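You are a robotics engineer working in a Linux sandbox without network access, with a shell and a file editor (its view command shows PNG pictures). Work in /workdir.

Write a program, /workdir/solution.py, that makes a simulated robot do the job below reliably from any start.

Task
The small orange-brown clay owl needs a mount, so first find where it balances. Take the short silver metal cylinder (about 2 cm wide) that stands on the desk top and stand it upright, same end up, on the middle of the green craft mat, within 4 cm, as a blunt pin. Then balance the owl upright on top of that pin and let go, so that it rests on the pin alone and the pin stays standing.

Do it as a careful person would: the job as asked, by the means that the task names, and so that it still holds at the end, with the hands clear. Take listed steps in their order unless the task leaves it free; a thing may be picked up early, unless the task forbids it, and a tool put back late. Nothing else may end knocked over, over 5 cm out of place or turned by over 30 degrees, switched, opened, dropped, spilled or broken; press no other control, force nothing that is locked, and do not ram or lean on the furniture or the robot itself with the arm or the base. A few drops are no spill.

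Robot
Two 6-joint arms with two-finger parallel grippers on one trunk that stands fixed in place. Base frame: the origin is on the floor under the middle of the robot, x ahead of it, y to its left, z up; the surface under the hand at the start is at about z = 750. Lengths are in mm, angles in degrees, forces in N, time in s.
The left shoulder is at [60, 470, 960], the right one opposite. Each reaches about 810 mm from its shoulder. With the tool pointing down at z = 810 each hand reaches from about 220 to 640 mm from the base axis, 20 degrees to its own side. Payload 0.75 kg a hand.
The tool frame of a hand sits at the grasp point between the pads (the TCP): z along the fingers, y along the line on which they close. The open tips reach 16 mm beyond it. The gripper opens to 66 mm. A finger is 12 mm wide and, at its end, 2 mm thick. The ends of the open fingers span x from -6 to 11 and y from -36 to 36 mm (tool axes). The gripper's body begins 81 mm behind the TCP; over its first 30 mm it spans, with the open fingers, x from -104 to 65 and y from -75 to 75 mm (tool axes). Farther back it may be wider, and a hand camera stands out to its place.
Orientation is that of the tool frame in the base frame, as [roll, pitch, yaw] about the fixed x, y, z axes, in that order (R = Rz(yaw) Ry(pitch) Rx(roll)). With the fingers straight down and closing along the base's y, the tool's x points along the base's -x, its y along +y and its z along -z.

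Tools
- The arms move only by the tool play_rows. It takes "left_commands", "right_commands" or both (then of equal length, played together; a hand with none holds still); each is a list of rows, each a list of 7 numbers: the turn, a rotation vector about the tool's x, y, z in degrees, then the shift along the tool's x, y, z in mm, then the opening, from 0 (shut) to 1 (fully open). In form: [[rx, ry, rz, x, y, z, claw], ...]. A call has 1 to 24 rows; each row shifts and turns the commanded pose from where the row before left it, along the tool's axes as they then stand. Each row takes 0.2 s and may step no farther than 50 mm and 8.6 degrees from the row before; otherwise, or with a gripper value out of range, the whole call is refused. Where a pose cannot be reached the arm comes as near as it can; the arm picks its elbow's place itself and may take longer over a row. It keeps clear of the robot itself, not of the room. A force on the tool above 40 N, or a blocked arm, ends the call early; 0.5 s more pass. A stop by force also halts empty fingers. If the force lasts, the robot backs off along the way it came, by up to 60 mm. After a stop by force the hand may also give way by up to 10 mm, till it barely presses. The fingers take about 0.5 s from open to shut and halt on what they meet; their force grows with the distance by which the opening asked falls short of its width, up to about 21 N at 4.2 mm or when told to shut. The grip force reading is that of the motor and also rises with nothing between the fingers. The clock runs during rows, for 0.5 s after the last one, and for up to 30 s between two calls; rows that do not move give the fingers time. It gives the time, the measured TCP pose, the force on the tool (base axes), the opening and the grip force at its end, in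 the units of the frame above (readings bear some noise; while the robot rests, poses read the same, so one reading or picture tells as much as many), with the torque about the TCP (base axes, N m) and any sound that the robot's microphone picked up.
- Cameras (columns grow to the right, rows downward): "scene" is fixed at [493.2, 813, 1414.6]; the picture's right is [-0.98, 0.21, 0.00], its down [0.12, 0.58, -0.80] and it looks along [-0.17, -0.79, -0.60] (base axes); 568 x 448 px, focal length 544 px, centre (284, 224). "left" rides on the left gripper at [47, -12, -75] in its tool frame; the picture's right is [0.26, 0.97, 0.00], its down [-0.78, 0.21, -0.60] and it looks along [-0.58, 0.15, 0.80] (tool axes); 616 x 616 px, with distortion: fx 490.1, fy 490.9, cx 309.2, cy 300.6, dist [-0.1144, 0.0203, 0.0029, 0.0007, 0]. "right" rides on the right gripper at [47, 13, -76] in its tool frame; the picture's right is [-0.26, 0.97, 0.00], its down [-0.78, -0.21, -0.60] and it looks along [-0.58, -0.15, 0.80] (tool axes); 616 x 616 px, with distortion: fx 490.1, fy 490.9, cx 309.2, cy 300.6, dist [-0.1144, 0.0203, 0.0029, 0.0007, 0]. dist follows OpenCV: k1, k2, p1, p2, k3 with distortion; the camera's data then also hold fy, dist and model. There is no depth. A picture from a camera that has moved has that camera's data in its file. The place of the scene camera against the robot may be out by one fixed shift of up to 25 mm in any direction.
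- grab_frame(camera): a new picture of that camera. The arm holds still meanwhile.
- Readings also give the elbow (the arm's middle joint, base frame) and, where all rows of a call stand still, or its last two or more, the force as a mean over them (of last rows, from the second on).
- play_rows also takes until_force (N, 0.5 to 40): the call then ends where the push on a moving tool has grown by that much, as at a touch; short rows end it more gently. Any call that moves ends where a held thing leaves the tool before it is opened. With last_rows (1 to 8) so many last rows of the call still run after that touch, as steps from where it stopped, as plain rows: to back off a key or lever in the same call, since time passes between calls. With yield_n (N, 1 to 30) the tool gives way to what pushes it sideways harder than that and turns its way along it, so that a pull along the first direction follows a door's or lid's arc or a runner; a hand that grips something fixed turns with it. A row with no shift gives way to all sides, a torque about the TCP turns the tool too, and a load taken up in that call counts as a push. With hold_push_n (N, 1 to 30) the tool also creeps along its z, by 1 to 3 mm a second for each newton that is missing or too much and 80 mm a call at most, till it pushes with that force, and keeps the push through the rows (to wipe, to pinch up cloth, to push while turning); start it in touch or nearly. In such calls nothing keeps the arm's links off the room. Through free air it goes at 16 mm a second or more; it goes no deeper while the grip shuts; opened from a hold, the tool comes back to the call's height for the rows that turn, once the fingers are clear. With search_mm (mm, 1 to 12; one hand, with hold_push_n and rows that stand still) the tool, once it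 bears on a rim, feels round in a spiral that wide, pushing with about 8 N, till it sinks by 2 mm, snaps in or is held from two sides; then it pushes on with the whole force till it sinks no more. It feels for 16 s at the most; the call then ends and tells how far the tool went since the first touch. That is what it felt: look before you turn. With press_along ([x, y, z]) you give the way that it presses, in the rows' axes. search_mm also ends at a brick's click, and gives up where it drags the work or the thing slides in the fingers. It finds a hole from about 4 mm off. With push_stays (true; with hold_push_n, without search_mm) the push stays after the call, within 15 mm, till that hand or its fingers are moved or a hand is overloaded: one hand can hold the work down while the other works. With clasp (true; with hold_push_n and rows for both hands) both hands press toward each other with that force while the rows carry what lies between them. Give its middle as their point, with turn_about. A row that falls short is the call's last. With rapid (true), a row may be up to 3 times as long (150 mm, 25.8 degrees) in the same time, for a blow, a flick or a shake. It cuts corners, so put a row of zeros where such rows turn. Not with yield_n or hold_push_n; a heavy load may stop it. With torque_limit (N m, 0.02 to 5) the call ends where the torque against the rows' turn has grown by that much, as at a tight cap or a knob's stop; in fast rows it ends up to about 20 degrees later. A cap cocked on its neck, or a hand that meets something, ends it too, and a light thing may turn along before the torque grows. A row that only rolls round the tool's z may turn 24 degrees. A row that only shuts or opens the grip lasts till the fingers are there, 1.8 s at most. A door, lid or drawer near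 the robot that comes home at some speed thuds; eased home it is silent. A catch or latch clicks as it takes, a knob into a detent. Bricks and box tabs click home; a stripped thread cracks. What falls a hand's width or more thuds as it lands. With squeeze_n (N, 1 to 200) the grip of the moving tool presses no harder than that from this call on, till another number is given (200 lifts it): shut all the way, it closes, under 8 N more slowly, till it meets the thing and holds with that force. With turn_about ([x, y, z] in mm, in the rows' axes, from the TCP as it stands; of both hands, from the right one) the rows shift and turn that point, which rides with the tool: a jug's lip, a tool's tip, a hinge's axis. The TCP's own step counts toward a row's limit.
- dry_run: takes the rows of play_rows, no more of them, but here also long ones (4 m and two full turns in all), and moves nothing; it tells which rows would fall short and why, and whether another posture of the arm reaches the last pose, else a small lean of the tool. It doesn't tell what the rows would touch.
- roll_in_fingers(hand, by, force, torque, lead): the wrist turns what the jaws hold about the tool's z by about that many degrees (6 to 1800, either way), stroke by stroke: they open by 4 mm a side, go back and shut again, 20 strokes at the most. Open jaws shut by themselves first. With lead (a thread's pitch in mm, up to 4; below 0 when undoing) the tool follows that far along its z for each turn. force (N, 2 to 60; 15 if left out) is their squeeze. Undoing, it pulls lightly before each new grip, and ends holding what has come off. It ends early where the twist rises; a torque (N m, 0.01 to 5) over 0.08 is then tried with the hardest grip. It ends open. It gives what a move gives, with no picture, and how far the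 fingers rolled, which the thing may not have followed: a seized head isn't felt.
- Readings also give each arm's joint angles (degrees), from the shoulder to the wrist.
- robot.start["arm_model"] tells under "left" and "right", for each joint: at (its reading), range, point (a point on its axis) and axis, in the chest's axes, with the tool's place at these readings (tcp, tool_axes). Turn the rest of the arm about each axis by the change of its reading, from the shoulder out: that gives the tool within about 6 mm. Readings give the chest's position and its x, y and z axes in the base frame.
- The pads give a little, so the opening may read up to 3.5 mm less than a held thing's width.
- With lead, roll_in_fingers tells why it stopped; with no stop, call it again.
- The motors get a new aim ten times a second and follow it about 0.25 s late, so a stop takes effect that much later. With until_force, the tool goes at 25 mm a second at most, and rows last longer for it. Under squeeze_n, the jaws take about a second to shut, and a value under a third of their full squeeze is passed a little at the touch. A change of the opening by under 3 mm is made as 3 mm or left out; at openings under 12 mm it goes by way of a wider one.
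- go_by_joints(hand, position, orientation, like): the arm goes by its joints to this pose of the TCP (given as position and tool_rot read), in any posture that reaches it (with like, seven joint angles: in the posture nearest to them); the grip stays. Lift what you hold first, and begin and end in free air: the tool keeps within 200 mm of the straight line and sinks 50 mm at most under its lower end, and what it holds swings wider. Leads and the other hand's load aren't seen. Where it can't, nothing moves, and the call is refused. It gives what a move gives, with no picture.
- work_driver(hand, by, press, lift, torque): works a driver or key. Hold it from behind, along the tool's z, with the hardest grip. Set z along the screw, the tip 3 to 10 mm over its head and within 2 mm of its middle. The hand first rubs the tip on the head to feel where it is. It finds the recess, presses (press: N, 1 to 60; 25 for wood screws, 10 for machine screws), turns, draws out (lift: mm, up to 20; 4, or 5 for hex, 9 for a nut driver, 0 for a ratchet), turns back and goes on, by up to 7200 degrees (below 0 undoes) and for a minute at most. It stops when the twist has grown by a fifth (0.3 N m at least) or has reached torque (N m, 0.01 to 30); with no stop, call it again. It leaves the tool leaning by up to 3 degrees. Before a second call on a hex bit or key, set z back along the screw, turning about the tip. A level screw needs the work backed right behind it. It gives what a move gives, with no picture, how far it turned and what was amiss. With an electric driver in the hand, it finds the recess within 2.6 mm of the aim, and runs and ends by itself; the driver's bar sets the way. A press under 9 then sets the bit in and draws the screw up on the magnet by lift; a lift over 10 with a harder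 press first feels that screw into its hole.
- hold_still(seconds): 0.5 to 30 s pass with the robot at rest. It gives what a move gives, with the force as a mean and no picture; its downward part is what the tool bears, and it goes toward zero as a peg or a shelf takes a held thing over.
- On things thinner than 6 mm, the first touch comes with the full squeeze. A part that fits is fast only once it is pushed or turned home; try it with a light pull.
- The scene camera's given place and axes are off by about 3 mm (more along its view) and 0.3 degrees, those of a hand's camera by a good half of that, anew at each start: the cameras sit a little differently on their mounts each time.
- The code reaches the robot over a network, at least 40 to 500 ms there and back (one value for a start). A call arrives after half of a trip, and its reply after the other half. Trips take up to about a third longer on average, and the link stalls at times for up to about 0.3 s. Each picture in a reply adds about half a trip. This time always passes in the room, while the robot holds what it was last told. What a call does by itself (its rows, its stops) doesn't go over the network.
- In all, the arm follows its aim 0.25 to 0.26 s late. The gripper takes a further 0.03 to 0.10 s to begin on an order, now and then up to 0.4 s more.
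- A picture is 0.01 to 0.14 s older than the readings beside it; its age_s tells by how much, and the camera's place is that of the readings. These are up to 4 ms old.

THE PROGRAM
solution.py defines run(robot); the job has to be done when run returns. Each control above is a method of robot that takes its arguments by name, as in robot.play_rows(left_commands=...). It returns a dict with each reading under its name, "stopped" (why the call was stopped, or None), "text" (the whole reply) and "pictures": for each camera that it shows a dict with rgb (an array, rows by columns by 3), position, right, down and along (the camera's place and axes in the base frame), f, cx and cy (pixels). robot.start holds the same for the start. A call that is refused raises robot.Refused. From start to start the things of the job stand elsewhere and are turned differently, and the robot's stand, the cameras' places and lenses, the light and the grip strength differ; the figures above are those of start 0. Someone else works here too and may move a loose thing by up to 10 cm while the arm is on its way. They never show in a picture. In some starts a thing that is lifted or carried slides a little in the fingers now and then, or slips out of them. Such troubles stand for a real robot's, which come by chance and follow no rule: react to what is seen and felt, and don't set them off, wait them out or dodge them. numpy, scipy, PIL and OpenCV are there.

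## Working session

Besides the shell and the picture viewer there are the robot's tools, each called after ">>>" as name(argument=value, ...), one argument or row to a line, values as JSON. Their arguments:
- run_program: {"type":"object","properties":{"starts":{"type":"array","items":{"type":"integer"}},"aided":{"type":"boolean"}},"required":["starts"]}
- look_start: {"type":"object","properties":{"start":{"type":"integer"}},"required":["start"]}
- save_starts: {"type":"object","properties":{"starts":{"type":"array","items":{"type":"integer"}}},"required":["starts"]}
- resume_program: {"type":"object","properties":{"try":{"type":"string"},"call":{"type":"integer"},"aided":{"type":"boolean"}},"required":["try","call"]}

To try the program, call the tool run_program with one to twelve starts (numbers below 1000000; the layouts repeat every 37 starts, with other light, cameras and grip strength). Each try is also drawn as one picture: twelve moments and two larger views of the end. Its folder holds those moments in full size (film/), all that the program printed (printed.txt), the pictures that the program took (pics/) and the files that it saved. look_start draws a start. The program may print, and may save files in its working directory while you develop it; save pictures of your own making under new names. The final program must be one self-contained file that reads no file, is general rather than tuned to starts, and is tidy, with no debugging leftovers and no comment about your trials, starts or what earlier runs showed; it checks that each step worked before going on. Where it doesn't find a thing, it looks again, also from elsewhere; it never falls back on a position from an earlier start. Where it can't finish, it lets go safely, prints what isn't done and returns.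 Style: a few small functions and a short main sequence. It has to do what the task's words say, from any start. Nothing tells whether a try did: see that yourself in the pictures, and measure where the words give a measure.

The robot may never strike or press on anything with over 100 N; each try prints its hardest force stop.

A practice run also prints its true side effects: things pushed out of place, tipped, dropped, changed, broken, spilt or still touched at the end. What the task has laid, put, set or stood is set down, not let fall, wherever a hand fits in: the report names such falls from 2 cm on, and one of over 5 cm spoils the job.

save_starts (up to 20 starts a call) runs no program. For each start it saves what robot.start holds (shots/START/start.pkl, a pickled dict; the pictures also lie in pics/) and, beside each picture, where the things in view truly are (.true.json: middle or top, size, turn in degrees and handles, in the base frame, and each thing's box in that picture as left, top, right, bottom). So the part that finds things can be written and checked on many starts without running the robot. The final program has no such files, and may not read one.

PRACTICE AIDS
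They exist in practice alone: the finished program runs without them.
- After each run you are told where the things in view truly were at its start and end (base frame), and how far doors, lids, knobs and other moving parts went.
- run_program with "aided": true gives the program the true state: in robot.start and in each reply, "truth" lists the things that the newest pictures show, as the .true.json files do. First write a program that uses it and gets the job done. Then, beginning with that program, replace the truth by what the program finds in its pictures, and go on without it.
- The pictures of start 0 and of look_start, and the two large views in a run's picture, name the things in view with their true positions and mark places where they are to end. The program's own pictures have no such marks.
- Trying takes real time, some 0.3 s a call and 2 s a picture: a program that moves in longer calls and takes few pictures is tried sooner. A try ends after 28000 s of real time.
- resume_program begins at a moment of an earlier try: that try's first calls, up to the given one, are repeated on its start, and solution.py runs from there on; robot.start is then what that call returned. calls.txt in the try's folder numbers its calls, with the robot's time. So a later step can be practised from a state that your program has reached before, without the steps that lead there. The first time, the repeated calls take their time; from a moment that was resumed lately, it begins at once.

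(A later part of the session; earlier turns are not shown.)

>>> run_program(
  starts=[4],
  aided=true,
)

```text
start 4: the program ran to its end; ended at 29 s after 44 calls; force stops 0; side effects: craft mat is still touched; picture: runs/003_start4/film.png
truly, at the start (base frame, mm): shaft coupler middle [303.0, 169.0, 762.0], turned 1.0 degrees; green craft mat middle [545.0, 22.0, 751.0], turned -90.0 degrees; clay owl middle [332.0, -144.0, 778.0], turned 110.0 degrees; motor mount middle [399.0, 340.0, 758.0], turned -90.0 degrees; computer mouse middle [365.0, -328.0, 765.0], turned -96.0 degrees; filament tube middle [556.0, -394.0, 1097.0]
truly, at the end (base frame, mm): shaft coupler middle [303.0, 169.0, 762.0], turned 1.0 degrees; green craft mat middle [545.0, 22.0, 751.0], turned -90.0 degrees; clay owl middle [332.0, -144.0, 778.0], turned 110.0 degrees; computer mouse middle [365.0, -328.0, 765.0], turned -96.0 degrees; orange test lead middle [744.0, -260.0, 753.0]; green organiser box left clip middle [891.0, 1.0, 831.0], turned to 0.0 degrees (shut 0.0, open 80.0); motor mount middle [399.0, 340.0, 758.0], turned -90.0 degrees; blue spring clamp middle [921.0, 118.0, 813.0], turned -90.0 degrees; blue spring clamp jaw middle [935.0, 120.0, 813.0], turned to -0.0 degrees (shut 0.0, open 38.0); belt tension knob middle [305.0, -587.0, 800.0], turned to 0.0 degrees (shut 0.0, open 360.0); grey spring clamp middle [954.0, 94.0, 813.0], turned -75.0 degrees; usb cable middle [744.0, 374.0, 753.0]; short black lead middle [289.0, -586.0, 752.0]; green organiser box middle [960.0, -57.0, 822.0], turned -90.0 degrees; green organiser box lid middle [961.0, -57.0, 842.0], turned to -0.0 degrees (shut 0.0, open 110.0); grey spring clamp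 jaw middle [966.0, 99.0, 813.0], turned to -0.0 degrees (shut 0.0, open 38.0)
truly, parts that move: belt tension knob turns from 0 (shut) to 360 (open) degrees: 0 at the start, 0 to 0 on the way, 0 at the end; desk printer print head slides from 0 (shut) to 140 (open) mm: 0 at the start, 0 to 0 on the way, 0 at the end; laptop lid turns from 0 (shut) to 115 (open) degrees: -0 at the start, -0 to -0 on the way, -0 at the end; green organiser box left clip turns from 0 (shut) to 80 (open) degrees: 0 at the start, 0 to 0 on the way, 0 at the end; blue spring clamp jaw turns from 0 (shut) to 38 (open) degrees: -0 at the start, -0 to -0 on the way, -0 at the end; green organiser box lid turns from 0 (shut) to 110 (open) degrees: -0 at the start, -0 to -0 on the way, -0 at the end; grey spring clamp jaw turns from 0 (shut) to 38 (open) degrees: -0 at the start, -0 to -0 on the way, -0 at the end
n: [299.8, -181.8, 830.9]
right_tool_rot: [179.6, 51.0, -130.5]
right_contact_force: [4.1, 2.3, 7.5]
right_mean force: [4.56, 3.04, 8.13]
right_wrist_torque: [-0.33, 0.28, 0.05]
right_width: 66.0
right_finger_force: 0.1
right_joint angles: [50.4, 12.3, 0.0, 148.7, 0.5, -32.0, 0.0]
right_elbow: [138.0, -375.9, 1239.9]
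chest position: [-0.1, -0.0, 960.0]
chest axes: [[1.0, 0.0, 0.0], [0.0, 1.0, 0.0], [0.0, 0.0, 1.0]]
taken
DRY every row is in reach
left cmd [254.79092927 226.45333323 891.90381057] err [ 2.9 -0.4  1.2] [ 0.2 -0.1  0.6] None []
DRY every row is in reach
left cmd [280.50243366 195.81155551 822.62177826] err [1.2 0.6 4. ] [-0.2  0.1  0.3] None []
DRY left hand would fall short: row 1, 2 (row 1: the arm can't take that pose from this posture; short by 10.0 mm and 8.0 degrees; another posture of the arm reaches the last pose)
left cmd [275.72883134 201.50051323 804.42640687] err [ 6.2 -5.4 21.1] [11.5  9.4  0. ] None []
DRY every row is in reach
left cmd [275.72883134 201.50051323 884.42640687] err [ 16.3 -19.2   6.4] [12.6 10.2 -0.2] None []
DRY every row is in reach
left cmd [545.  22. 841.] err [  4.4  -5.9 -59.4] [11.6  9.5 -0.1] None []
DRY every row is in reach
left cmd [545.  22. 791.] err [ 10.9  -9.2 -15.9] [ 9.2  6.3 -0.3] None []
DRY every row is in reach
left cmd [546.5  22.  791. ] err [  9.5  -9.2 -16.1] [ 9.1  6.2 -0.3] None []
DRY every row is in reach
left cmd [548.  22. 791.] err [  8.   -9.1 -16. ] [ 9.1  6.3 -0.3] None []
DRY every row is in reach
left cmd [549.5  22.  791. ] err [  7.4  -9.5 -15.7] [ 9.   6.2 -0.3] None []
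DRY every row is in reach
left cmd [551.  22. 791.] err [  6.9 -10.3 -15.6] [ 8.9  6.1 -0.3] None []
DRY every row is in reach
left cmd [552.5  22.  791. ] err [  6.5 -10.9 -15.8] [ 8.9  6.1 -0.3] None []
DRY every row is in reach
left cmd [554.  22. 791.] err [  5.7 -11.3 -15.7] [ 8.9  6.1 -0.3] None []
DRY every row is in reach
left cmd [552.5  22.  791. ] err [  7.3 -11.4 -15.7] [ 8.9  6.1 -0.3] None []
DRY every row is in reach
left cmd [551.  22. 791.] err [  8.9 -11.4 -15.9] [ 8.9  6.1 -0.4] None []
DRY every row is in reach
left cmd [549.5  22.  791. ] err [ 10.1 -11.3 -15.9] [ 8.8  5.7 -0.5] None []
DRY every row is in reach
left cmd [548.  22. 791.] err [ 11.2 -11.2 -15.8] [ 8.8  5.4 -0.6] None []
DRY every row is in reach
left cmd [546.5  22.  791. ] err [ 12.4 -11.1 -15.8] [ 8.8  5.  -0.8] None []
DRY every row is in reach
left cmd [545.  22. 791.] err [ 13.6 -11.1 -15.8] [ 8.8  4.7 -1. ] None []
```

View /workdir/runs/003_start4/film.png

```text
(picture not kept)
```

```bash
cd /workdir/runs/003_start4; ls . pics film; head -c 5000 printed.txt; head -20 calls.txt
```

```text
.:
calls.txt
film
film.png
log.pkl
pics
printed.txt
solution.py

film:
00_0s.png
01_5s.png
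02_5s.png
03_11s.png
04_11s.png
05_16s.png
06_16s.png
07_21s.png
08_21s.png
09_26s.png
10_26s.png
11_29s.png

pics:
000_left.json
000_left.png
000_right.json
000_right.png
000_scene.json
000_scene.png
009_right.json
009_right.png
dict_keys(['stopped', 'text', 't', 'left_position', 'left_tool_rot', 'left_contact_force', 'left_wrist_torque', 'left_width', 'left_finger_force', 'left_joint angles', 'left_elbow', 'right_position', 'right_tool_rot', 'right_contact_force', 'right_wrist_torque', 'right_width', 'right_finger_force', 'right_joint angles', 'right_elbow', 'chest position', 'chest axes', 'truth', 'pictures', 'arm_model'])
[{'name': 'shaft coupler', 'centre': [303.0, 169.0, 762.0], 'size': [19.0, 19.0, 25.0], 'yaw': 1.0, 'tilt': 0, 'foot_top_z': [750.0, 775.0]}, {'name': 'green craft mat', 'centre': [545.0, 22.0, 751.0], 'size': [500.0, 370.0, 2.0], 'yaw': -90.0, 'tilt': 0, 'foot_top_z': [750.0, 752.0]}, {'name': 'clay owl', 'centre': [332.0, -144.0, 778.0], 'size': [40.0, 34.0, 57.0], 'yaw': 110.0, 'tilt': 0, 'foot_top_z': [750.0, 807.0]}, {'name': 'motor mount', 'centre': [399.0, 340.0, 758.0], 'size': [68.0, 54.0, 17.0], 'yaw': -90.0, 'tilt': 0, 'foot_top_z': [750.0, 767.0]}, {'name': 'computer mouse', 'centre': [365.0, -328.0, 765.0], 'size': [66.0, 130.0, 31.0], 'yaw': -96.0, 'tilt': 0, 'foot_top_z': [750.0, 781.0]}, {'name': 'filament tube', 'centre': [556.0, -394.0, 1097.0], 'corners': [[584.0, -286.0, 1024.0], [568.0, -278.0, 1076.0], [539.0, -555.0, 1047.0], [540.0, -555.0, 1029.0]], 'top_z': 1190.0}]
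DRY every row is in reach
right cmd [ 283.79092927 -201.45333323  907.90381057] err [ 0.2  0.9 -0.7] [-0.6  0.6  0. ] None []
t: 2.4
left_position: [350.0, 230.5, 1082.3]
left_tool_rot: [179.6, -0.3, 179.8]
left_contact_force: [-4.8, 4.3, -5.3]
left_wrist_torque: [-0.27, -0.18, -0.02]
left_width: 66.0
left_finger_force: 0.1
left_joint angles: [39.6, 3.8, 0.0, 81.1, -0.1, 95.6, 39.4]
left_elbow: [120.9, 419.0, 1255.0]
right_position: [284.0, -200.6, 907.2]
right_tool_rot: [179.9, 29.2, -130.0]
right_contact_force: [8.7, 12.3, -1.1]
right_wrist_torque: [-0.26, 0.16, 0.01]
right_width: 66.0
right_finger_force: 0.1
right_joint angles: [50.3, -8.3, 0.0, 136.0, -0.1, 23.1, 0.2]
right_elbow: [70.0, -458.1, 1265.1]
right joints allow a turn about the tool's z of: [170.0, -170.0]
chest position: [-0.1, -0.0, 960.0]
chest axes: [[1.0, 0.0, 0.0], [0.0, 1.0, 0.0], [0.0, 0.0, 1.0]]
DRY every row is in reach
right cmd [ 309.50243366 -170.81155551  838.62177826] err [-4.  -3.6  5. ] [ 0.1  0.1 -0.1] None []
DRY every row is in reach
right cmd [ 297.53172864 -185.07768622  822.99513268] err [2.5 3.8 8.3] [ 0.8 -0.3  0. ] None []
t: 6.7
left_position: [349.8, 230.6, 1082.2]
left_tool_rot: [179.5, -0.3, 179.8]
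left_contact_force: [1.6, -1.3, 0.3]
left_mean force: [1.76, -1.21, 1.37]
left_wrist_torque: [-0.09, 0.05, -0.03]
left_width: 66.0
left_finger_force: 0.1
left_joint angles: [39.7, 3.8, 0.0, 81.2, -0.1, 95.6, 39.4]
left_elbow: [120.9, 419.0, 1255.0]
right_position: [299.8, -181.8, 830.9]
right_tool_rot: [179.6, 51.0, -130.5]
right_contact_force: [4.1, 2.3, 7.5]
right_mean force: [4.56, 3.04, 8.13]
right_wrist_torque: [-0.33, 0.28, 0.05]
right_width: 66.0
right_finger_force: 0.1
right_joint angles: [50.4, 12.3, 0.0, 148.7, 0.5, -32.0, 0.0]
right_elbow: [138.0, -375.9, 1239.9]
chest position: [-0.1, -0.0, 960.0]
chest axes: [[1.0, 0.0, 0.0], [0.0, 1.0, 0.0], [0.0, 0.0, 1.0]]
taken
DRY every row is in reach
left cmd [254.79092927 226.45333323 891.90381057] err [ 2.9 -0.4  1.2] [ 0.2 -0.1  0.6] None []
DRY every row is in reach
left cmd [280.50243366 195.81155551 822.62177826] err [1.2 0.6 4. ] [-0.2  0.1  0.3] None []
DRY left hand would fall short: row 1, 2 (row 1: the arm can't take that pose from this posture; short by 10.0 mm and 8.0 degrees; another posture of the arm reaches the last pose)
left cmd [275.72883134 201.50051323 804.42640687] err [ 6.2 -5.4 21.1] [11.5  9.4  0. ] None []
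DRY every row is in reach
left cmd [275.72883134 201.50051323 884.42640687] err [ 16.3 -19.2   6.4] [12.6 10.2 -0.2] None []
DRY every row is in reach
left cmd [545.  22. 841.] err [  4.4  -5.9 -59.4] [11.6  9.5 -0.1] None []
DRY every row is in reach
left cmd [545.  22. 791.] err [ 10.9  -9.2 -15.9] [ 9.2  6.3 -0.3] None []
DRY every row is in reach
left cmd [546.5  22.  791. ] err [  9.5  -9.2 -16.1] [ 9.1  6.2 -0.3] None []
DRY every row is in reach
left cmd [548.  22. 791.] err [  8.   -9.1 -16. ] [ 9.1  6.3 -0.3] None []
DRY every row is in reach
left cmd [549.5  22.  791. ] err [  7.4  -9.5 -15.7] [ 9.   6.2 -0.3] None []
DRY every row is in reach
left cmd [551.  22. 791.] err [  6.9 -10.3 -15.6] [ 8.9  6.1 -0.3] None []
DRY every row is in reach
left cmd [552.5  22.  791. ] err [  6.5 -10.9 -15.8] [ 8.9  6.1 -0.3] None []
DRY every row is in reach
left cmd [554.  22. 791.] err [  5.7 -11.3 -15.7] [ 8.9  6.1 -0.3] None []
DRY every row is in reach
left cmd [552.5  22.  791. ] err [  7.3 -11.4 -15.7] [ 8.9  6.1 -0.3] None []
DRY every row is in reach
left cmd [551.  22. 791.] err [  8.9 -11.4 -15.9] [ 8.9  6.1 -0.4] None []
DRY every row is in reach
left cmd [549.5  22.  791. ] err [ 10.1 -11.3 -15.9] [ 8.8  5.7 -0.5] None []
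DRY every row is in rea1 0.1 s dry_run
2 2.4 s play_rows
3 2.5 s dry_run
4 3.7 s play_rows
5 3.8 s dry_run
6 5.1 s play_rows
7 6.7 s hold_still
8 6.9 s grab_frame
9 7.1 s dry_run
10 9.4 s play_rows
11 9.5 s dry_run
12 10.7 s play_rows
13 10.9 s dry_run
14 11.7 s play_rows
15 11.9 s dry_run
16 13.2 s play_rows
17 13.4 s dry_run
18 15.9 s play_rows
19 16.0 s dry_run
20 17.1 s play_rows
```

```bash
cd /workdir; cat > kin.py <<'E'
import numpy as np
from scipy.spatial.transform import Rotation as Rot
SH={'left':np.array([60.,470,960]),'right':np.array([60.,-470,960])}
def rot(ax,a): return Rot.from_euler(ax,a,degrees=True).as_matrix()
UP=np.hypot(300,59.55); OFF=np.degrees(np.arctan2(59.55,300)); FORE=300.; TOOL=199.7
def fk(h,q):
    # q: yaw(about +z), shoulder, elbow, roll, pitch, roll
    R=rot('z',q[0]); p=SH[h]+R@rot('y',q[1]+OFF)@[0,0,UP]
    R=R@rot('y',q[1]+q[2]); p=p+R@[0,0,FORE]
    R=R@rot('z',q[3])@rot('y',q[4])@rot('z',q[5])
    return p+R[:,2]*TOOL,R
def qread(h,j):
    s=-1 if h=='left' else 1
    return np.array([s*j[0],j[1],j[3],s*j[4],j[5],s*j[6]])
E
python3 - <<'E'
from kin import *
import pickle
L=pickle.load(open('runs/003_start4/log.pkl','rb'))
L+=[pickle.load(open(f'shots/{s}/start.pkl','rb')) for s in range(3)]
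for r in L[:11]+L[-3:]:
  for h in('left','right'):
    p,R=fk(h,qread(h,r[h+'_joint angles']))
    Q=Rot.from_euler('xyz',r[h+'_tool_rot'],degrees=True).as_matrix()
    print(h,r[h+'_joint angles'],(p-r[h+'_position']).round(1),Rot.from_matrix(R@Q.T).as_rotvec(degrees=True).round(2))
E
```

```text
left [39.6, 3.8, 0.0, 81.1, -0.1, 95.6, 39.4] [ 0.2 -0.1  0.1] [-0.01  0.02  0.01]
right [50.3, -8.3, 0.0, 136.0, -0.1, 23.1, 0.2] [-0.1  0.1  0.5] [-0.04 -0.05  0.14]
left [39.6, 3.8, 0.0, 81.1, -0.1, 95.6, 39.4] [ 0.2 -0.1 -0. ] [-0.01  0.02  0.01]
right [50.3, 7.1, 0.0, 134.0, -0.5, 9.0, 0.9] [ 0.1 -0.2  0.1] [-0.1   0.03  0.01]
left [39.6, 3.8, 0.0, 81.1, -0.1, 95.6, 39.4] [ 0.3 -0.1  0.1] [-0.11  0.02  0.01]
right [50.4, 12.2, 0.0, 148.5, 0.3, -31.5, 0.1] [-0.2  0.3 -0. ] [-0.05 -0.06  0.04]Traceback (most recent call last):
  File "<stdin>", line 7, in <module>
KeyError: 'left_joint angles'
```

View /workdir/runs/003_start4/pics/009_right.png

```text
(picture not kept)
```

```bash
cd /workdir; cat >> kin.py <<'E'
def ik(h,p,R,near):
    d=p-R[:,2]*TOOL-SH[h]; r=np.hypot(d[0],d[1]); L=np.linalg.norm(d)
    if L>UP+FORE: return None
    a=np.degrees(np.arccos((UP**2+L*L-FORE**2)/(2*UP*L))); b=np.degrees(np.arccos((UP**2+FORE**2-L*L)/(2*UP*FORE)))
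    q=[np.degrees(np.arctan2(d[1],d[0])),np.degrees(np.arctan2(r,d[2]))-a-OFF,180-b+OFF]
    M=(rot('z',q[0])@rot('y',q[1]+q[2])).T@R
    x=np.degrees(np.arctan2(M[1,2],M[0,2])); y=np.degrees(np.arccos(np.clip(M[2,2],-1,1)))
    best=None
    for x_,y_ in((x,y),((x+360)%360-180,-y)):
        N=(rot('z',x_)@rot('y',y_)).T@M
        c=np.array(q+[x_,y_,np.degrees(np.arctan2(N[1,0],N[0,0]))])
        if best is None or abs(c-near).sum()<abs(best-near).sum(): best=c
    return best
def qlike(h,q):
    s=-1 if h=='left' else 1
    return [float(v) for v in(s*q[0],q[1],0,q[2],s*q[3],q[4],s*q[5])]
def pose(r,h):
    return np.array(r[h+'_position'],float), Rot.from_euler('xyz',r[h+'_tool_rot'],degrees=True).as_matrix()
def tool(az,tilt):
    return rot('z',az)@rot('y',180-tilt)
def rows_to(p,R,p1,R1,claw,step=40,turn=8):
    rv=Rot.from_matrix(R.T@R1).as_rotvec(degrees=True)
    n=int(max(1,np.ceil(np.linalg.norm(p1-p)/step),np.ceil(np.linalg.norm(rv)/turn)))
    out=[]
    for i in range(n):
        Ri=R@Rot.from_rotvec(rv*i/n,degrees=True).as_matrix()
        out.append([*(rv/n),*(Ri.T@(p1-p)/n),claw])
    return [[float(v) for v in r] for r in out]
E
cat > probe_head.py <<'E'
import pickle
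LOG=[]
class Dev:
    def __init__(s,robot):
        s.robot=robot; s.r=robot.start; s.cmd={h:pose(s.r,h) for h in SH}
        s.T={t['name'].split()[-1]:np.array(t['centre']) for t in s.r['truth']}
    def q(s,h): return ik(h,*pose(s.r,h),qread(h,s.r[h+'_joint angles']))
    def rep(s,h,tag):
        p,R=s.cmd[h]; q,Q=pose(s.r,h); qc=ik(h,p,R,s.q(h))
        print(tag,h,'t',s.r['t'],'err',(q-p).round(1),'q',s.q(h).round(1),'dq',(s.q(h)-qc).round(2),s.r['stopped'])
        LOG.append(dict(tag=tag,h=h,cmd=s.cmd[h],r=s.r))
    def jump(s,h,p,R):
        q=ik(h,np.array(p,float),R,np.array([0,0,90,0,30,0]))
        s.r=s.robot.go_by_joints(hand=h,position=[float(v) for v in p],orientation=[float(v) for v in Rot.from_matrix(R).as_euler('xyz',degrees=True)],like=qlike(h,q))
        s.cmd[h]=(np.array(p,float),R); s.rep(h,'jump')
    def go(s,h,p,R,claw=1,tag='go',step=40,wait=0,**k):
        p=np.array(p,float); rows=rows_to(*s.cmd[h],p,R,claw,step)+[[0,0,0,0,0,0,claw]]*wait
        s.r=s.robot.play_rows(**{h+'_commands':rows},**k); s.cmd[h]=(p,R); s.rep(h,tag)
    def snap(s,c):
        g=s.robot.grab_frame(camera=c); LOG.append(dict(tag='pic',h=c,r=s.r,pic=g['pictures'][c],g={k:v for k,v in g.items() if k!='pictures'}))
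def az_of(h,p): return np.degrees(np.arctan2(p[1]-SH[h][1],p[0]-SH[h][0]))
E
cat > probe.py <<'E'
def run(robot):
    D=Dev(robot); owl,pin,mat=D.T['owl'],D.T['coupler'],D.T['mat']
    h='right'
    for daz in (0,50,100,150):
        R=tool(az_of(h,owl)+daz,25)
        D.jump(h,owl-R[:,2]*50+[0,0,90],R); print(D.r['text'][-300:] if daz==0 else '')
        D.go(h,owl-R[:,2]*30+[0,0,20],R); D.snap(h)
        D.go(h,owl-R[:,2]*50+[0,0,90],R)
    p=mat+[0,0,100]; R=tool(az_of(h,p),45)
    D.jump(h,p,R); D.snap(h)
    q0=ik(h,p,R,D.q(h))
    for k in (.3,.6,.9,1.2,1.5,1.8,2.1,2.4,2.1,1.8,1.5,1.2,.9,.6,.3,0,-.3,-.6,-.9,-1.2,-1.5,-1.8,-2.1,-2.4):
        D.go(h,*fk(h,q0+k),tag=f'step {k}')
        if abs(k)==2.4: D.snap(h)
    D.r=robot.hold_still(seconds=3); D.rep(h,'hold')
    D.jump(h,[330,-250,950],tool(40,20))
    h='left'
    R=tool(az_of(h,pin),35)
    D.jump(h,pin-R[:,2]*50+[0,0,90],R); D.snap(h)
    D.go(h,pin-R[:,2]*40+[0,0,20],R); D.snap(h)
    D.go(h,pin-R[:,2]*25+[0,0,10],R); D.snap(h)
    pickle.dump(LOG,open('log.pkl','wb'))
E
cat kin.py probe_head.py probe.py > solution.py
```

```text
(no output)
```

>>> run_program(
  starts=[4],
  aided=true,
)

```text
start 4: the program ran to its end; ended at 53 s after 52 calls; force stops 0; side effects: none; picture: runs/004_start4/film.png
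truly, at the start (base frame, mm): shaft coupler middle [303.0, 169.0, 762.0], turned 1.0 degrees; green craft mat middle [545.0, 22.0, 751.0], turned -90.0 degrees; clay owl middle [332.0, -144.0, 778.0], turned 110.0 degrees; motor mount middle [399.0, 340.0, 758.0], turned -90.0 degrees; computer mouse middle [365.0, -328.0, 765.0], turned -96.0 degrees; filament tube middle [556.0, -394.0, 1097.0]
truly, at the end (base frame, mm): shaft coupler middle [303.0, 169.0, 762.0], turned 1.0 degrees; green craft mat middle [545.0, 22.0, 751.0], turned -90.0 degrees; clay owl middle [332.0, -144.0, 778.0], turned 110.0 degrees; motor mount middle [399.0, 340.0, 758.0], turned -90.0 degrees; computer mouse middle [365.0, -328.0, 765.0], turned -96.0 degrees; filament tube middle [556.0, -394.0, 1097.0]; belt tension knob middle [305.0, -587.0, 800.0], turned to 0.0 degrees (shut 0.0, open 360.0); desk printer print head middle [537.0, -554.0, 924.0], slid to 0.0 (shut 0.0, open 140.0); short black lead middle [289.0, -586.0, 752.0]; desk printer gantry middle [591.0, -554.0, 896.0], slid to -0.0 (shut 0.0, open 240.0); desk printer bed middle [538.0, -597.0, 846.0], slid to 0.0 (shut 0.0, open 110.0); black build plate middle [530.0, -599.0, 854.0], turned -90.0 degrees; feeder tube middle [705.0, -335.0, 1129.0]; laptop lid middle [390.0, 620.0, 774.0], turned to -0.0 degrees (shut 0.0, open 115.0)
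truly, parts that move: belt tension knob turns from 0 (shut) to 360 (open) degrees: 0 at the start, 0 to 0 on the way, 0 at the end; desk printer print head slides from 0 (shut) to 140 (open) mm: 0 at the start, 0 to 0 on the way, 0 at the end; blue spring clamp jaw turns from 0 (shut) to 38 (open) degrees: -0 at the start, -0 to -0 on the way, -0 at the end; green organiser box lid turns from 0 (shut) to 110 (open) degrees: -0 at the start, -0 to -0 on the way, -0 at the end; grey spring clamp jaw turns from 0 (shut) to 38 (open) degrees: -0 at the start, -0 to -0 on the way, -0 at the end; green organiser box left clip turns from 0 (shut) to 80 (open) degrees: 0 at the start, 0 to 0 on the way, 0 at the end; desk printer gantry slides from 0 (shut) to 240 (open) mm: -0 at the start, -0 to -0 on the way, -0 at the end; desk printer bed slides from 0 (shut) to 110 (open) mm: 0 at the start, 0 to 0 on the way, 0 at the end
one
step 1.8 right t 29.9 err [ -6.1  -4.4 -17.4] q [47.3 53.8 63.   1.7 25.8  2.1] dq [ 0.13  1.02  0.62 -0.09  0.53  0.28] None
step 1.5 right t 30.7 err [ -6.5  -5.4 -22.2] q [47.  53.9 62.9  1.8 25.2  1.3] dq [ 0.04  1.35  0.84  0.35  0.21 -0.22] None
step 1.2 right t 31.6 err [ -7.5  -6.  -26.6] q [46.6 53.9 62.7  1.9 24.9  0.9] dq [ 0.03  1.66  0.94  0.65  0.23 -0.35] None
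step 0.9 right t 32.5 err [ -8.5  -6.9 -31.3] q [46.4 53.9 62.6  1.  24.5  1. ] dq [0.1  1.94 1.14 0.1  0.19 0.14] None
step 0.6 right t 33.4 err [ -8.5  -6.6 -34.3] q [46.1 53.8 62.3  0.6 24.   0.9] dq [ 0.13  2.23  1.13  0.03 -0.08  0.31] None
step 0.3 right t 34.2 err [ -8.7  -6.4 -37.6] q [45.9 53.9 61.8  0.1 23.8  0.8] dq [ 0.17  2.58  0.93 -0.22  0.09  0.52] None
step 0 right t 35.1 err [ -8.7  -6.9 -40.4] q [45.6 53.8 61.3 -0.2 23.8  0.6] dq [ 0.14  2.82  0.8  -0.24  0.38  0.56] None
step -0.3 right t 35.9 err [ -9.1  -7.6 -44.2] q [45.2 53.7 61.2 -0.4 23.4  0. ] dq [ 0.1   3.03  0.99 -0.05  0.28  0.33] None
step -0.6 right t 36.8 err [ -8.4  -6.7 -43.9] q [44.9 53.5 60.7 -0.4 23.3 -0.5] dq [0.07 3.12 0.7  0.23 0.47 0.11] None
step -0.9 right t 37.9 err [ -8.3  -6.  -43.6] q [44.7 53.2 60.2 -1.3 23.2 -0.5] dq [ 0.18  3.13  0.53 -0.41  0.7   0.42] None
step -1.2 right t 38.7 err [ -8.9  -6.2 -44.9] q [44.3 52.9 60.2 -0.8 22.9 -1.4] dq [ 0.11  3.06  0.81  0.36  0.68 -0.17] None
step -1.5 right t 39.6 err [ -7.8  -5.7 -44.3] q [44.  52.6 59.9 -1.3 22.3 -1.5] dq [0.09 3.04 0.86 0.18 0.32 0.05] None
step -1.8 right t 40.5 err [ -7.9  -6.  -44.8] q [43.7 52.2 59.7 -1.9 22.2 -1.7] dq [ 0.1   2.98  0.93 -0.11  0.55  0.09] None
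step -2.1 right t 41.4 err [ -6.4  -5.2 -41.9] q [43.3 51.6 59.7 -1.7 21.1 -2.8] dq [ 0.01  2.72  1.22  0.39 -0.26 -0.69] None
step -2.4 right t 42.3 err [ -6.8  -5.2 -45.3] q [43.1 51.6 59.1 -2.4 21.3 -2.4] dq [ 0.07  3.02  0.98  0.01  0.24 -0.02] None
hold right t 46.2 err [ -6.1  -5.  -41.9] q [43.  51.4 59.2 -1.9 21.1 -2.9] dq [-0.01  2.75  1.03  0.53  0.06 -0.52] None
jump right t 48.3 err [ 0.6  1.2 -8.6] q [ 38.9  -8.  124.8   0.9  44.4  -1.9] dq [-0.06  1.55 -0.07  0.38 -0.37 -0.53] None
jump left t 50.8 err [ -0.6   2.7 -10.8] q [-51.1  -4.3 139.8   1.5  11.5  -1.7] dq [ 0.03  1.73 -0.14  1.46  0.42 -1.72] None
go left t 52.1 err [-0.2 -0.1  1.9] q [-51.3   9.7 142.3  -3.1  -6.9   2.9] dq [-0.23 -0.46 -0.14 -3.06  0.79  2.95] None
go left t 53.2 err [-2.4  4.  -2.4] q [-51.1  16.  141.3  -1.  -11.3   1. ] dq [ 0.   -0.06  0.43 -0.97  0.53  0.97] None
```

```bash
cd /workdir/runs/004_start4; grep -v '^$' printed.txt | head -32 | cut -c1-150; cd /workdir; cat > pm.py <<'E'
import sys,glob,cv2,numpy as np
# montage of a run's pictures (hand pictures turned upright)
run=sys.argv[1]; sel=sys.argv[2] if len(sys.argv)>2 else ':'; n=int(sys.argv[3]) if len(sys.argv)>3 else 3; sz=int(sys.argv[4]) if len(sys.argv)>4 else 616
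fs=sorted(f for f in glob.glob(f'runs/{run}*/pics/*.png') if '/000_' not in f)
fs=eval(f'fs[{sel}]') if ':' in sel else [fs[int(i)] for i in sel.split(',')]
ims=[]
for f in fs:
    im=cv2.imread(f)
    if 'scene' in f: im=cv2.copyMakeBorder(im,0,616-448,0,616-568,0)
    else: im=im[::-1,::-1].copy()
    im=cv2.resize(im,(sz,sz),interpolation=cv2.INTER_AREA)
    cv2.putText(im,f.split('/')[-1][:-4],(5,20),0,0.6,(0,255,255),2); ims.append(im)
while len(ims)%n: ims.append(ims[0]*0)
cv2.imwrite('view/m.png',np.vstack([np.hstack(ims[i:i+n]) for i in range(0,len(ims),n)]))
E
python3 pm.py 004 0,1,2,3,4,9
```

```text
jump right t 2.2 err [ -1.9  -0.3 -12.4] q [5.030e+01 3.600e+00 1.211e+02 2.000e-01 3.270e+01 1.000e-01] dq [ 0.14  2.   -0.48  0.16  0.78  0.14] None
ce: [9.9, 13.5, -0.8]
right_wrist_torque: [-0.27, 0.34, -0.1]
right_width: 66.0
right_finger_force: 0.1
right_joint angles: [50.3, 3.6, 0.0, 121.1, 0.1, 32.7, 0.2]
right_elbow: [110.0, -410.1, 1256.1]
chest position: [-0.1, -0.0, 960.0]
chest axes: [[1.0, 0.0, 0.0], [0.0, 1.0, 0.0], [0.0, 0.0, 1.0]]
go right t 3.4 err [-1.  -0.6  1.9] q [ 50.2  14.3 124.9  -0.   16.3   0. ] dq [ 0.06 -0.34 -0.2  -0.03  1.04  0.04] None
go right t 4.9 err [ -5.5  -5.9 -16.9] q [ 50.3   3.1 122.6  -0.3  31.9   0.5] dq [ 0.15  1.55  1.07 -0.34 -0.02  0.49] None
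jump right t 6.8 err [-3.7 -3.2 -5.7] q [ 37.5   9.3 112.1  28.4  50.8 -79.1] dq [ 0.15  0.05  0.97 -0.39 -0.39  0.33] None
go right t 8.0 err [ 0.8 -1.6  0.8] q [ 38.4  20.2 115.2  36.5  38.4 -89.5] dq [-0.17 -0.11 -0.14 -0.68  0.41  0.62] None
go right t 9.5 err [ -4.6  -2.4 -19.1] q [ 37.6  11.5 111.9  28.8  50.7 -79.4] dq [ 0.23  2.18  0.77 -0.04 -0.57  0.03] None
jump right t 10.9 err [-3.2 -1.7 -5.3] q [  37.    24.4   89.2   23.5   78.4 -119.9] dq [ 0.04  0.1   1.03  0.15 -0.54  0.16] None
go right t 12.2 err [ 1.7 -2.5 -0.2] q [  37.7   32.1   93.9   24.9   66.5 -124.9] dq [-0.29  0.13 -0.23 -0.4   0.42  0.27] None
go right t 13.8 err [ -5.   -3.3 -22. ] q [  37.1   26.7   89.1   23.2   78.5 -120.2] dq [ 0.11  2.44  0.91 -0.08 -0.43 -0.16] None
jump right t 15.1 err [-1.7 -2.6 -5.4] q [  44.2   36.8   68.    10.2   98.7 -156. ] dq [-0.15  0.07  1.13  0.14 -0.59  0.27] None
go right t 16.3 err [ 1.4 -0.4  0.4] q [  44.6   42.1   75.    10.1   86.2 -158.1] dq [-0.14  0.26 -0.52 -0.07  0.5   0.16] None
go right t 17.8 err [ -4.   -1.5 -23.8] q [  44.5   39.5   67.5   10.1   98.8 -156.4] dq [ 0.2   2.76  0.55  0.04 -0.47 -0.18] None
jump right t 20.7 err [ -3.   -5.1 -12.5] q [45.3 51.4 61.5  0.3 23.7 -0.3] dq [-0.16  0.41  0.98  0.33  0.22 -0.34] None
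step 0.3 right t 21.9 err [ -1.8  -3.7 -11.6] q [45.6 52.  61.1  0.  24.3  0.8] dq [-0.08  0.73  0.2  -0.3   0.56  0.46] None
step 0.6 right t 22.7 err [ 0.6 -2.5 -7.4] q [45.9 52.3 61.1  0.2 24.2  0.9] dq [-0.13  0.65 -0.1  -0.44  0.14  0.27] None
step 0.9 right t 23.6 err [ 1.3 -2.2 -6.4] q [46.2 52.6 61.2  0.4 24.5  1.3] dq [-0.15  0.67 -0.28 -0.52  0.18  0.37] None
step 1.2 right t 24.4 err [ 1.6 -1.5 -3.9] q [46.5 52.7 61.5  0.7 24.7  1.5] dq [-0.13  0.48 -0.26 -0.48  0.04  0.31] None
step 1.5 right t 25.3 err [ 0.9 -2.  -5.1] q [46.8 53.  61.8  0.9 25.2  2. ] dq [-0.1   0.52 -0.23 -0.6   0.24  0.46] None
step 1.8 right t 26.2 err [ 0.7 -2.7 -5.2] q [47.  53.2 62.4  1.6 25.3  1.7] dq [-0.18  0.39  0.08 -0.16  0.03 -0.07] None
step 2.1 right t 27.1 err [ 1.4 -2.3 -4.3] q [47.3 53.5 62.7  2.2 25.4  1.6] dq [-0.24  0.37  0.04  0.14 -0.14 -0.54] None
step 2.4 right t 27.9 err [ 0.5 -2.1 -4.5] q [47.7 53.7 63.1  2.4 25.7  2.1] dq [-0.16  0.34  0.12  0.01 -0.14 -0.32] None
step 2.1 right t 29.0 err [ -4.   -2.2 -11.4] q [47.6 53.9 62.9  2.1 25.8  2.2] dq [0.12 0.75 0.3  0.04 0.29 0.14] None
step 1.8 right t 29.9 err [ -6.1  -4.4 -17.4] q [47.3 53.8 63.   1.7 25.8  2.1] dq [ 0.13  1.02  0.62 -0.09  0.53  0.28] None
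step 1.5 right t 30.7 err [ -6.5  -5.4 -22.2] q [47.  53.9 62.9  1.8 25.2  1.3] dq [ 0.04  1.35  0.84  0.35  0.21 -0.22] None
```

View /workdir/view/m.png

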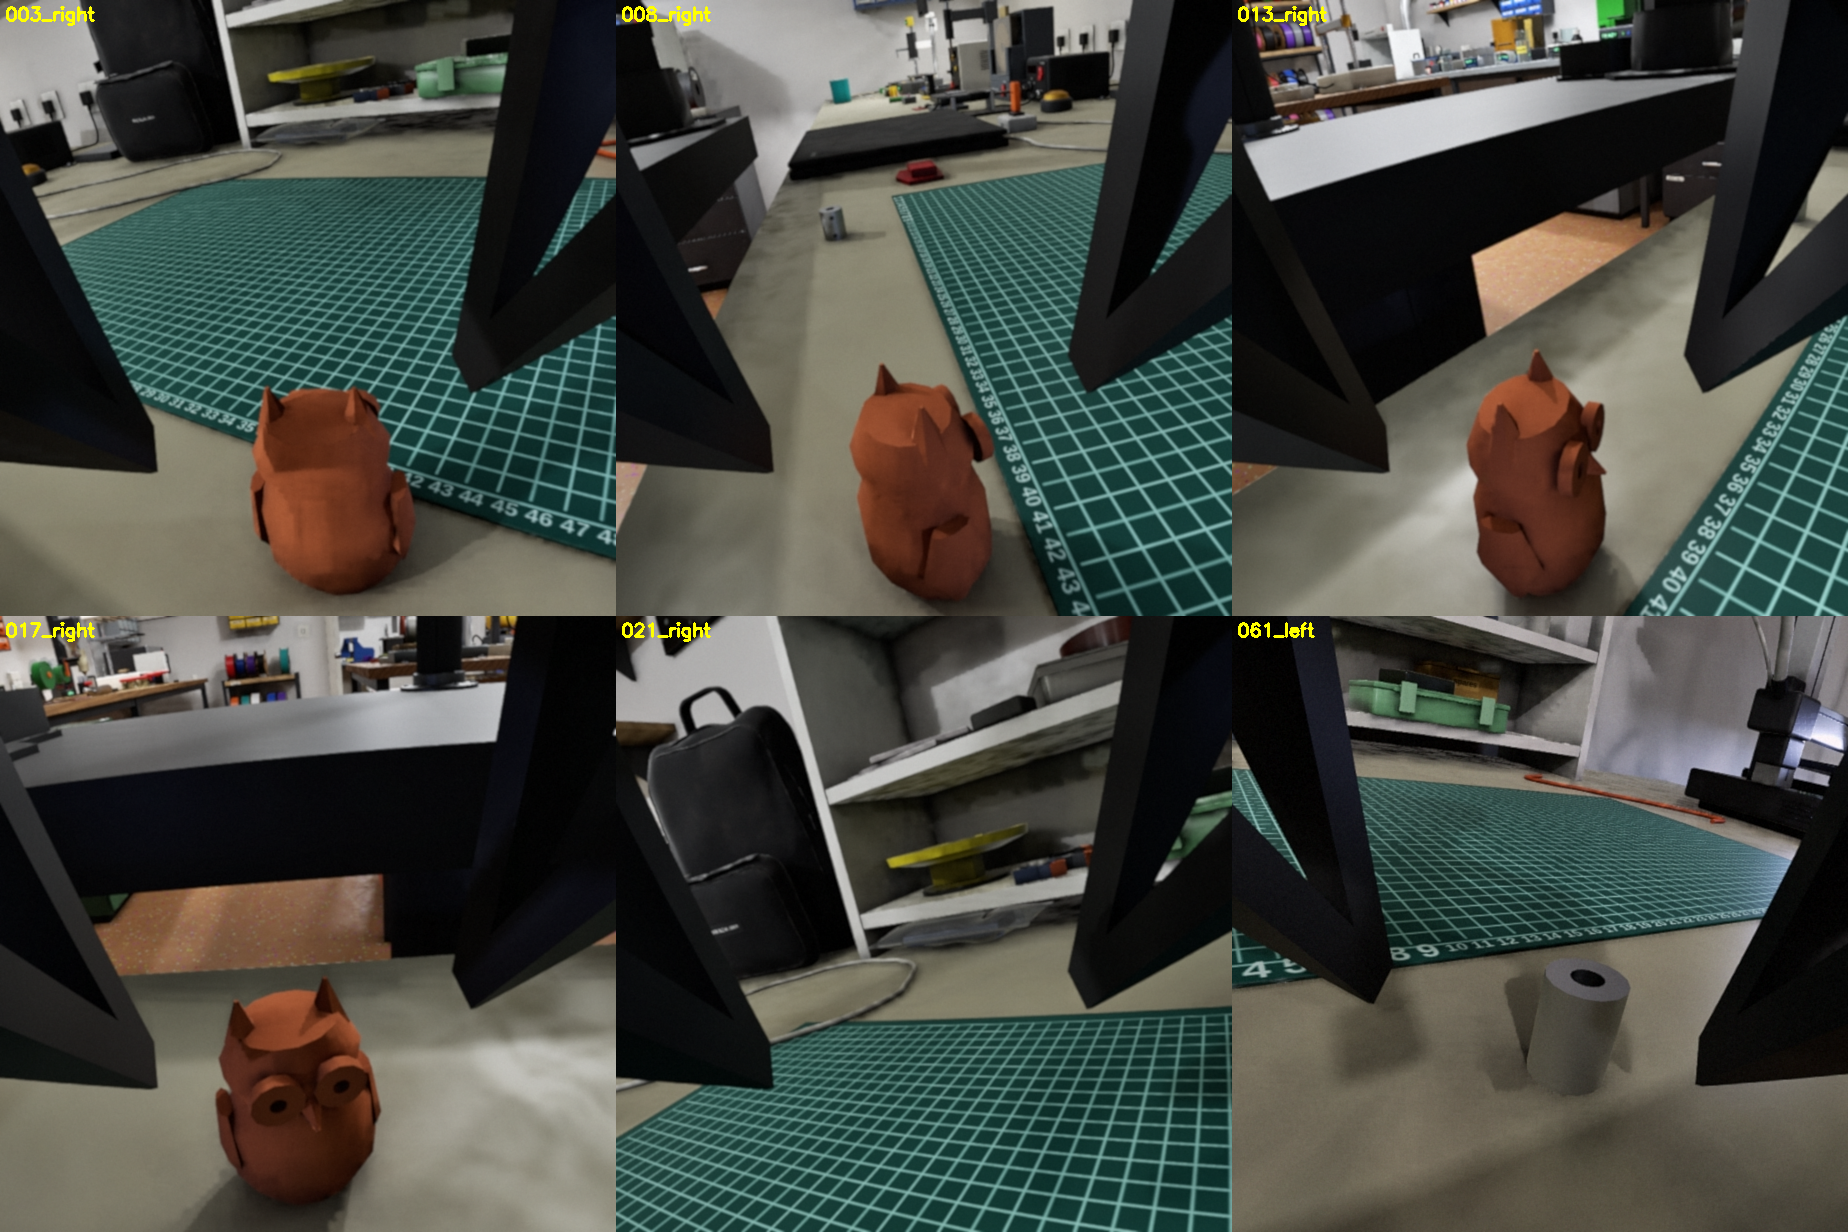

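```bash
cd /workdir; cat > grid.py <<'E'
import numpy as np, cv2
from scipy.spatial.transform import Rotation as Rot
from scipy.optimize import least_squares
MAT_Z=752.; PITCH=10.
def turn(v): return cv2.Rodrigues(np.asarray(v,float))[0]
class View:
    def __init__(s,pic):
        s.rgb=pic['rgb']; s.p=np.array(pic['position'],float)
        s.R=Rot.from_matrix(np.array([pic['right'],pic['down'],pic['along']],float).T).as_matrix()
        s.K=np.array([[pic['f'],0,pic['cx']],[0,pic.get('fy',pic['f']),pic['cy']],[0,0,1.]])
        s.dist=np.array(pic.get('dist',np.zeros(5)),float)
    def rays(s,uv):
        n=cv2.undistortPoints(np.asarray(uv,float).reshape(-1,1,2),s.K,s.dist).reshape(-1,2)
        return np.c_[n,np.ones(len(n))]
    def pixels(s,P):
        c=(np.asarray(P)-s.p)@s.R; z=np.maximum(c[...,2],1e-3); x,y=np.clip(c[...,0]/z,-1.3,1.3),np.clip(c[...,1]/z,-1.3,1.3)
        k1,k2,p1,p2,k3=s.dist; r=x*x+y*y; g=1+r*(k1+r*(k2+r*k3))
        return np.stack([s.K[0,0]*(x*g+2*p1*x*y+p2*(r+2*x*x))+s.K[0,2],s.K[1,1]*(y*g+p1*(r+2*y*y)+2*p2*x*y)+s.K[1,2]],-1)
def green(rgb):
    f=cv2.GaussianBlur(rgb.astype(np.float32),(0,0),1.0)+4
    r,g,b=f[...,0],f[...,1],f[...,2]
    return (g>1.3*r)&(g>0.97*b)&(b>1.08*r)&(g>22)
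def ridge_points(v):
    m=cv2.morphologyEx(green(v.rgb).astype(np.uint8),cv2.MORPH_CLOSE,np.ones((9,9),np.uint8))
    m=cv2.erode(m,np.ones((5,5),np.uint8))>0
    g=cv2.GaussianBlur(v.rgb.astype(np.float32).mean(2),(0,0),1.3)
    gy,gx=np.gradient(g); gxy,gxx=np.gradient(gx); gyy=np.gradient(gy)[0]
    half=np.hypot((gxx-gyy)/2,gxy); lo=(gxx+gyy)/2-half; hi=lo+2*half
    a=0.5*np.arctan2(-2*gxy,gyy-gxx); nx,ny=np.cos(a),np.sin(a)
    t=-(gx*nx+gy*ny)/np.minimum(lo,-1e-6)
    y,x=np.nonzero(m&(lo<-0.012*g)&(abs(hi)<-0.3*lo)&(abs(t)<0.55))
    k=slice(None,None,len(x)//4000+1); y,x=y[k],x[k]
    n=np.c_[nx[y,x],ny[y,x]]; uv=np.c_[x,y]+t[y,x][:,None]*n
    return uv,n
def grid_fix(v,span=9):
    uv,n=ridge_points(v)
    if len(uv)<150: return None
    d=v.rays(uv); N=np.cross(d,v.rays(uv+n[:,::-1]*[1,-1])); N/=np.linalg.norm(N,axis=1)[:,None]
    d=d@v.R.T; N=N@v.R.T
    ok=d[:,2]<-0.1; d,N=d[ok],N[ok]
    if len(d)<150: return None
    def slant(w,k=slice(None)):
        R=turn(w); M=N[k]@R.T; D=d[k]@R.T; D=D/np.linalg.norm(D,axis=1)[:,None]
        return M[:,:2]/np.sqrt(1-D[:,:2]**2)
    k=slice(None,None,len(d)//400+1)
    a=np.radians(np.arange(-span,span+1,3.))
    w=min(((x,y,z) for x in a for y in a for z in a),key=lambda w:np.minimum(abs(slant(w,k)).min(1),.12).mean())
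    for sc in(.06,.03):
        fam=abs(slant(w)).argmin(1); i=np.arange(len(d))
        w=least_squares(lambda w:slant(w)[i,fam],w,loss='cauchy',f_scale=sc).x
    S=abs(slant(w)); fam=S.argmin(1); D=d@turn(w).T
    h0=v.p[2]-MAT_Z
    # pixels between neighbouring lines
    u=D[i,fam^1]/-D[:,2]
    gap=v.K[0,0]*PITCH/max(h0,20)/(1+u*u)
    ok=(S.min(1)<.1)&(S.max(1)>.25)&(D[:,2]<-.1)&(gap>5)
    d,fam,u,gap=d[ok],fam[ok],u[ok],gap[ok]; i=np.arange(len(d))
    if min((fam==0).sum(),(fam==1).sum())<40: return None
    hs=np.exp(np.arange(np.log(max(h0*.85-15,15)),np.log(h0*1.1+20),.003))
    E=np.exp(2j*np.pi*hs[:,None]*u/PITCH)*gap; F=np.stack([E[:,fam==1].sum(1),E[:,fam==0].sum(1)],1)
    b=abs(F).sum(1).argmax()
    xy=-np.angle(F[b])/2/np.pi*PITCH
    def miss(x):
        D=d@turn(x[:3]).T; c=x[3:5][fam^1]+x[5]*D[i,fam^1]/-D[:,2]
        return ((c/PITCH+.5)%1-.5)*gap
    x=np.r_[w,xy,hs[b]]
    for sc in(2,.5):
        x=least_squares(miss,x,loss='cauchy',f_scale=sc,x_scale=[.01]*3+[1]*3).x
    good=(abs(miss(x))<.7).mean()
    xy=x[3:5]
    return turn(x[:3])@v.R,np.r_[xy,MAT_Z+x[5]],good,len(d),np.degrees(x[:3]),np.degrees(w)
E
python3 - <<'E'
from grid import *
import pickle,time
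np.set_printoptions(suppress=True,precision=2,linewidth=200)
L=pickle.load(open('runs/004_start4/log.pkl','rb'))
for e in L:
    if e['tag']=='pic':
        v=View(e['pic']); t=time.time(); r=grid_fix(v)
        if r is None: print(None); continue
        print(e['h'],v.p,'dz %.1f'%(r[1][2]-v.p[2]),'dxy',(r[1][:2]-v.p[:2]+[545,22]+5)%10-5,'rot',r[4],r[5],'good %.2f'%r[2],r[3],'%.2fs'%(time.time()-t))
for s in range(12):
  d=pickle.load(open(f'shots/{s}/start.pkl','rb'))
  for h in('left','right'):
        v=View(d['pictures'][h]); r=grid_fix(v)
        if r is None: print(None); continue
        print(s,h,v.p,'dz %.1f'%(r[1][2]-v.p[2]),'dxy',(r[1][:2]-v.p[:2]+[545,22]+5)%10-5,'rot',r[4],r[5],'good %.2f'%r[2],r[3])
E
```

```text
right [ 266.3 -203.1  875. ] dz 3.5 dxy [2.45 4.34] rot [ 3.16  0.92 -4.75] [ 1.2   3.44 -3.82] good 0.83 1806 0.14s
right [ 336.2 -233.5  873.7] dz 2.7 dxy [1.25 0.54] rot [ 1.36  0.84 -5.34] [-0.73  2.32 -6.6 ] good 0.95 2426 0.08s
right [ 403.6 -200.3  872.7] dz 2.2 dxy [ 1.01 -2.09] rot [ 0.83  0.4  -5.01] [ 1.53 -1.52 -4.34] good 0.90 1531 0.07s
None
right [473.1 -35.5 860.6] dz 5.3 dxy [3.41 1.79] rot [ 4.13  1.5  -3.49] [ 3.38  5.02 -2.33] good 0.93 2248 0.08s
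right [440.1 -26.2 827.1] dz 5.2 dxy [4.   2.52] rot [ 3.83  1.52 -3.89] [ 3.26  2.48 -3.29] good 0.92 1925 0.07s
right [503.6 -46.7 874.1] dz 5.6 dxy [3.54 0.98] rot [ 4.35  1.53 -3.15] [ 3.97  7.97 -0.8 ] good 0.92 2040 0.08s
left [223.7 248.6 919.4] dz 10.1 dxy [-0.72  0.28] rot [3.19 4.85 3.78] [2.82 7.62 2.49] good 0.24 1973 0.11s
left [227.7 242.6 850.7] dz 6.6 dxy [ 0.94 -0.2 ] rot [1.9  4.82 3.44] [1.7  5.59 3.17] good 0.21 1106 0.09s
left [231.  239.3 825.5] dz -2.2 dxy [ 0.7  -1.18] rot [0.18 3.19 4.07] [1.97 4.07 3.29] good 0.64 1081 0.09s
0 left [ 311.3  314.1 1162.7] dz 1.0 dxy [2.29 0.57] rot [-1.37 -0.7  -0.31] [ 0.5  -0.36  1.38] good 0.99 2434
0 right [ 237.9  -42.4 1113. ] dz -1.5 dxy [3.1  4.56] rot [-0.64 -1.4  -0.2 ] [-1.53 -1.43 -1.89] good 0.99 2664
1 left [ 302.9  216.9 1094. ] dz -0.9 dxy [-2.29  2.92] rot [ 0.31  0.88 -0.8 ] [3.68 0.31 0.76] good 0.98 1871
1 right [ 296.2  -76.  1104.5] dz -1.0 dxy [ 3.81 -1.05] rot [-0.82  0.47  1.29] [-0.93  2.03 -0.14] good 0.99 2745
2 left [ 215.3  112.1 1159.9] dz 4.5 dxy [-2.26  1.36] rot [-0.4   2.48  5.22] [-1.97  3.82  7.56] good 0.99 2847
2 right [ 327.7 -173.7 1077.1] dz 0.1 dxy [-0.12  3.31] rot [-1.77  1.14  3.08] [-3.46 -0.71  1.39] good 0.99 2559
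3 left [ 333.3  294.6 1078.3] dz -2.1 dxy [-0.87 -3.48] rot [-0.11  0.38  3.81] [ 0.23 -0.11  6.07] good 1.00 1953
3 right [ 304.6  -32.8 1070.4] dz 3.9 dxy [-3.04  1.08] rot [ 1.87  3.43 -2.1 ] [ 2.19  4.08 -1.79] good 0.16 2982
4 left [ 303.7  217.4 1157.3] dz -0.0 dxy [ 0.87 -0.34] rot [1.12 1.84 4.23] [1.78 2.37 6.29] good 0.99 3109
4 right [ 234.1  -60.9 1146.9] dz 3.3 dxy [4.19 4.47] rot [ 2.54  0.71 -3.38] [ 3.94  3.36 -4.97] good 0.99 2932
5 left [ 364.7  313.9 1069.8] dz 2.6 dxy [-0.47 -1.58] rot [1.33 1.   2.99] [2.52 1.35 4.69] good 1.00 2439
5 right [ 305.9   -8.2 1030.8] dz 1.2 dxy [-1.86  0.93] rot [ 1.29  0.32 -2.64] [ 2.52  1.68 -4.42] good 1.00 2955
6 left [ 266.1  155.  1161.6] dz -1.6 dxy [-1.54 -2.34] rot [-0.28 -2.06 -3.34] [ 0.87 -0.91 -1.9 ] good 0.99 2734
6 right [ 235.8  -54.4 1158.3] dz -4.3 dxy [ 3.69 -4.48] rot [-0.76 -2.49 -0.56] [-1.33 -1.99 -2.39] good 0.99 2958
7 left [ 233.5   65.4 1155.3] dz -3.8 dxy [-2.73 -4.16] rot [ 1.51 -1.45  0.57] [ 1.3  -0.28  1.94] good 0.99 3086
7 right [ 305.3 -214.  1080.6] dz 3.4 dxy [-2.18  4.63] rot [1.09 2.85 1.87] [-0.67  3.75  0.28] good 0.99 2543
8 left [ 387.1  264.  1074.1] dz 0.0 dxy [-1.05  3.58] rot [-1.26  2.02  0.78] [0.59 2.06 2.45] good 1.00 3077
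8 right [ 299.7  -60.8 1082. ] dz -0.4 dxy [-2.62  3.23] rot [-2.74 -1.75 -0.93] [-2.12 -0.69 -2.52] good 0.99 2534
9 left [ 288.8  236.6 1132. ] dz 0.3 dxy [ 3.6  -3.75] rot [ 1.98 -1.22 -0.34] [ 3.49 -0.93  1.16] good 0.99 2566
9 right [ 304.3  -31.4 1030.9] dz 4.2 dxy [-2.24 -1.69] rot [ 2.33  1.84 -0.29] [ 2.94  4.64 -1.63] good 0.99 2949
10 left [ 284.8  111.1 1096.2] dz 2.0 dxy [3.29 4.19] rot [ 0.09  0.15 -4.62] [ 1.48  1.28 -3.41] good 0.99 3141
10 right [ 217.4 -105.1 1157.7] dz -1.5 dxy [-0.56 -2.32] rot [ 1.13 -3.33  0.91] [ 0.77 -3.15 -1.04] good 0.99 2718
11 left [ 279.2  124.6 1080.7] dz -1.6 dxy [ 2.55 -2.23] rot [-0.18 -1.31  0.03] [-0.58  0.51  1.51] good 0.99 2318
11 right [ 275.5 -133.  1120.6] dz 2.3 dxy [4.81 1.89] rot [ 1.98  1.72 -2.12] [ 2.41  2.41 -3.92] good 0.99 2568
```

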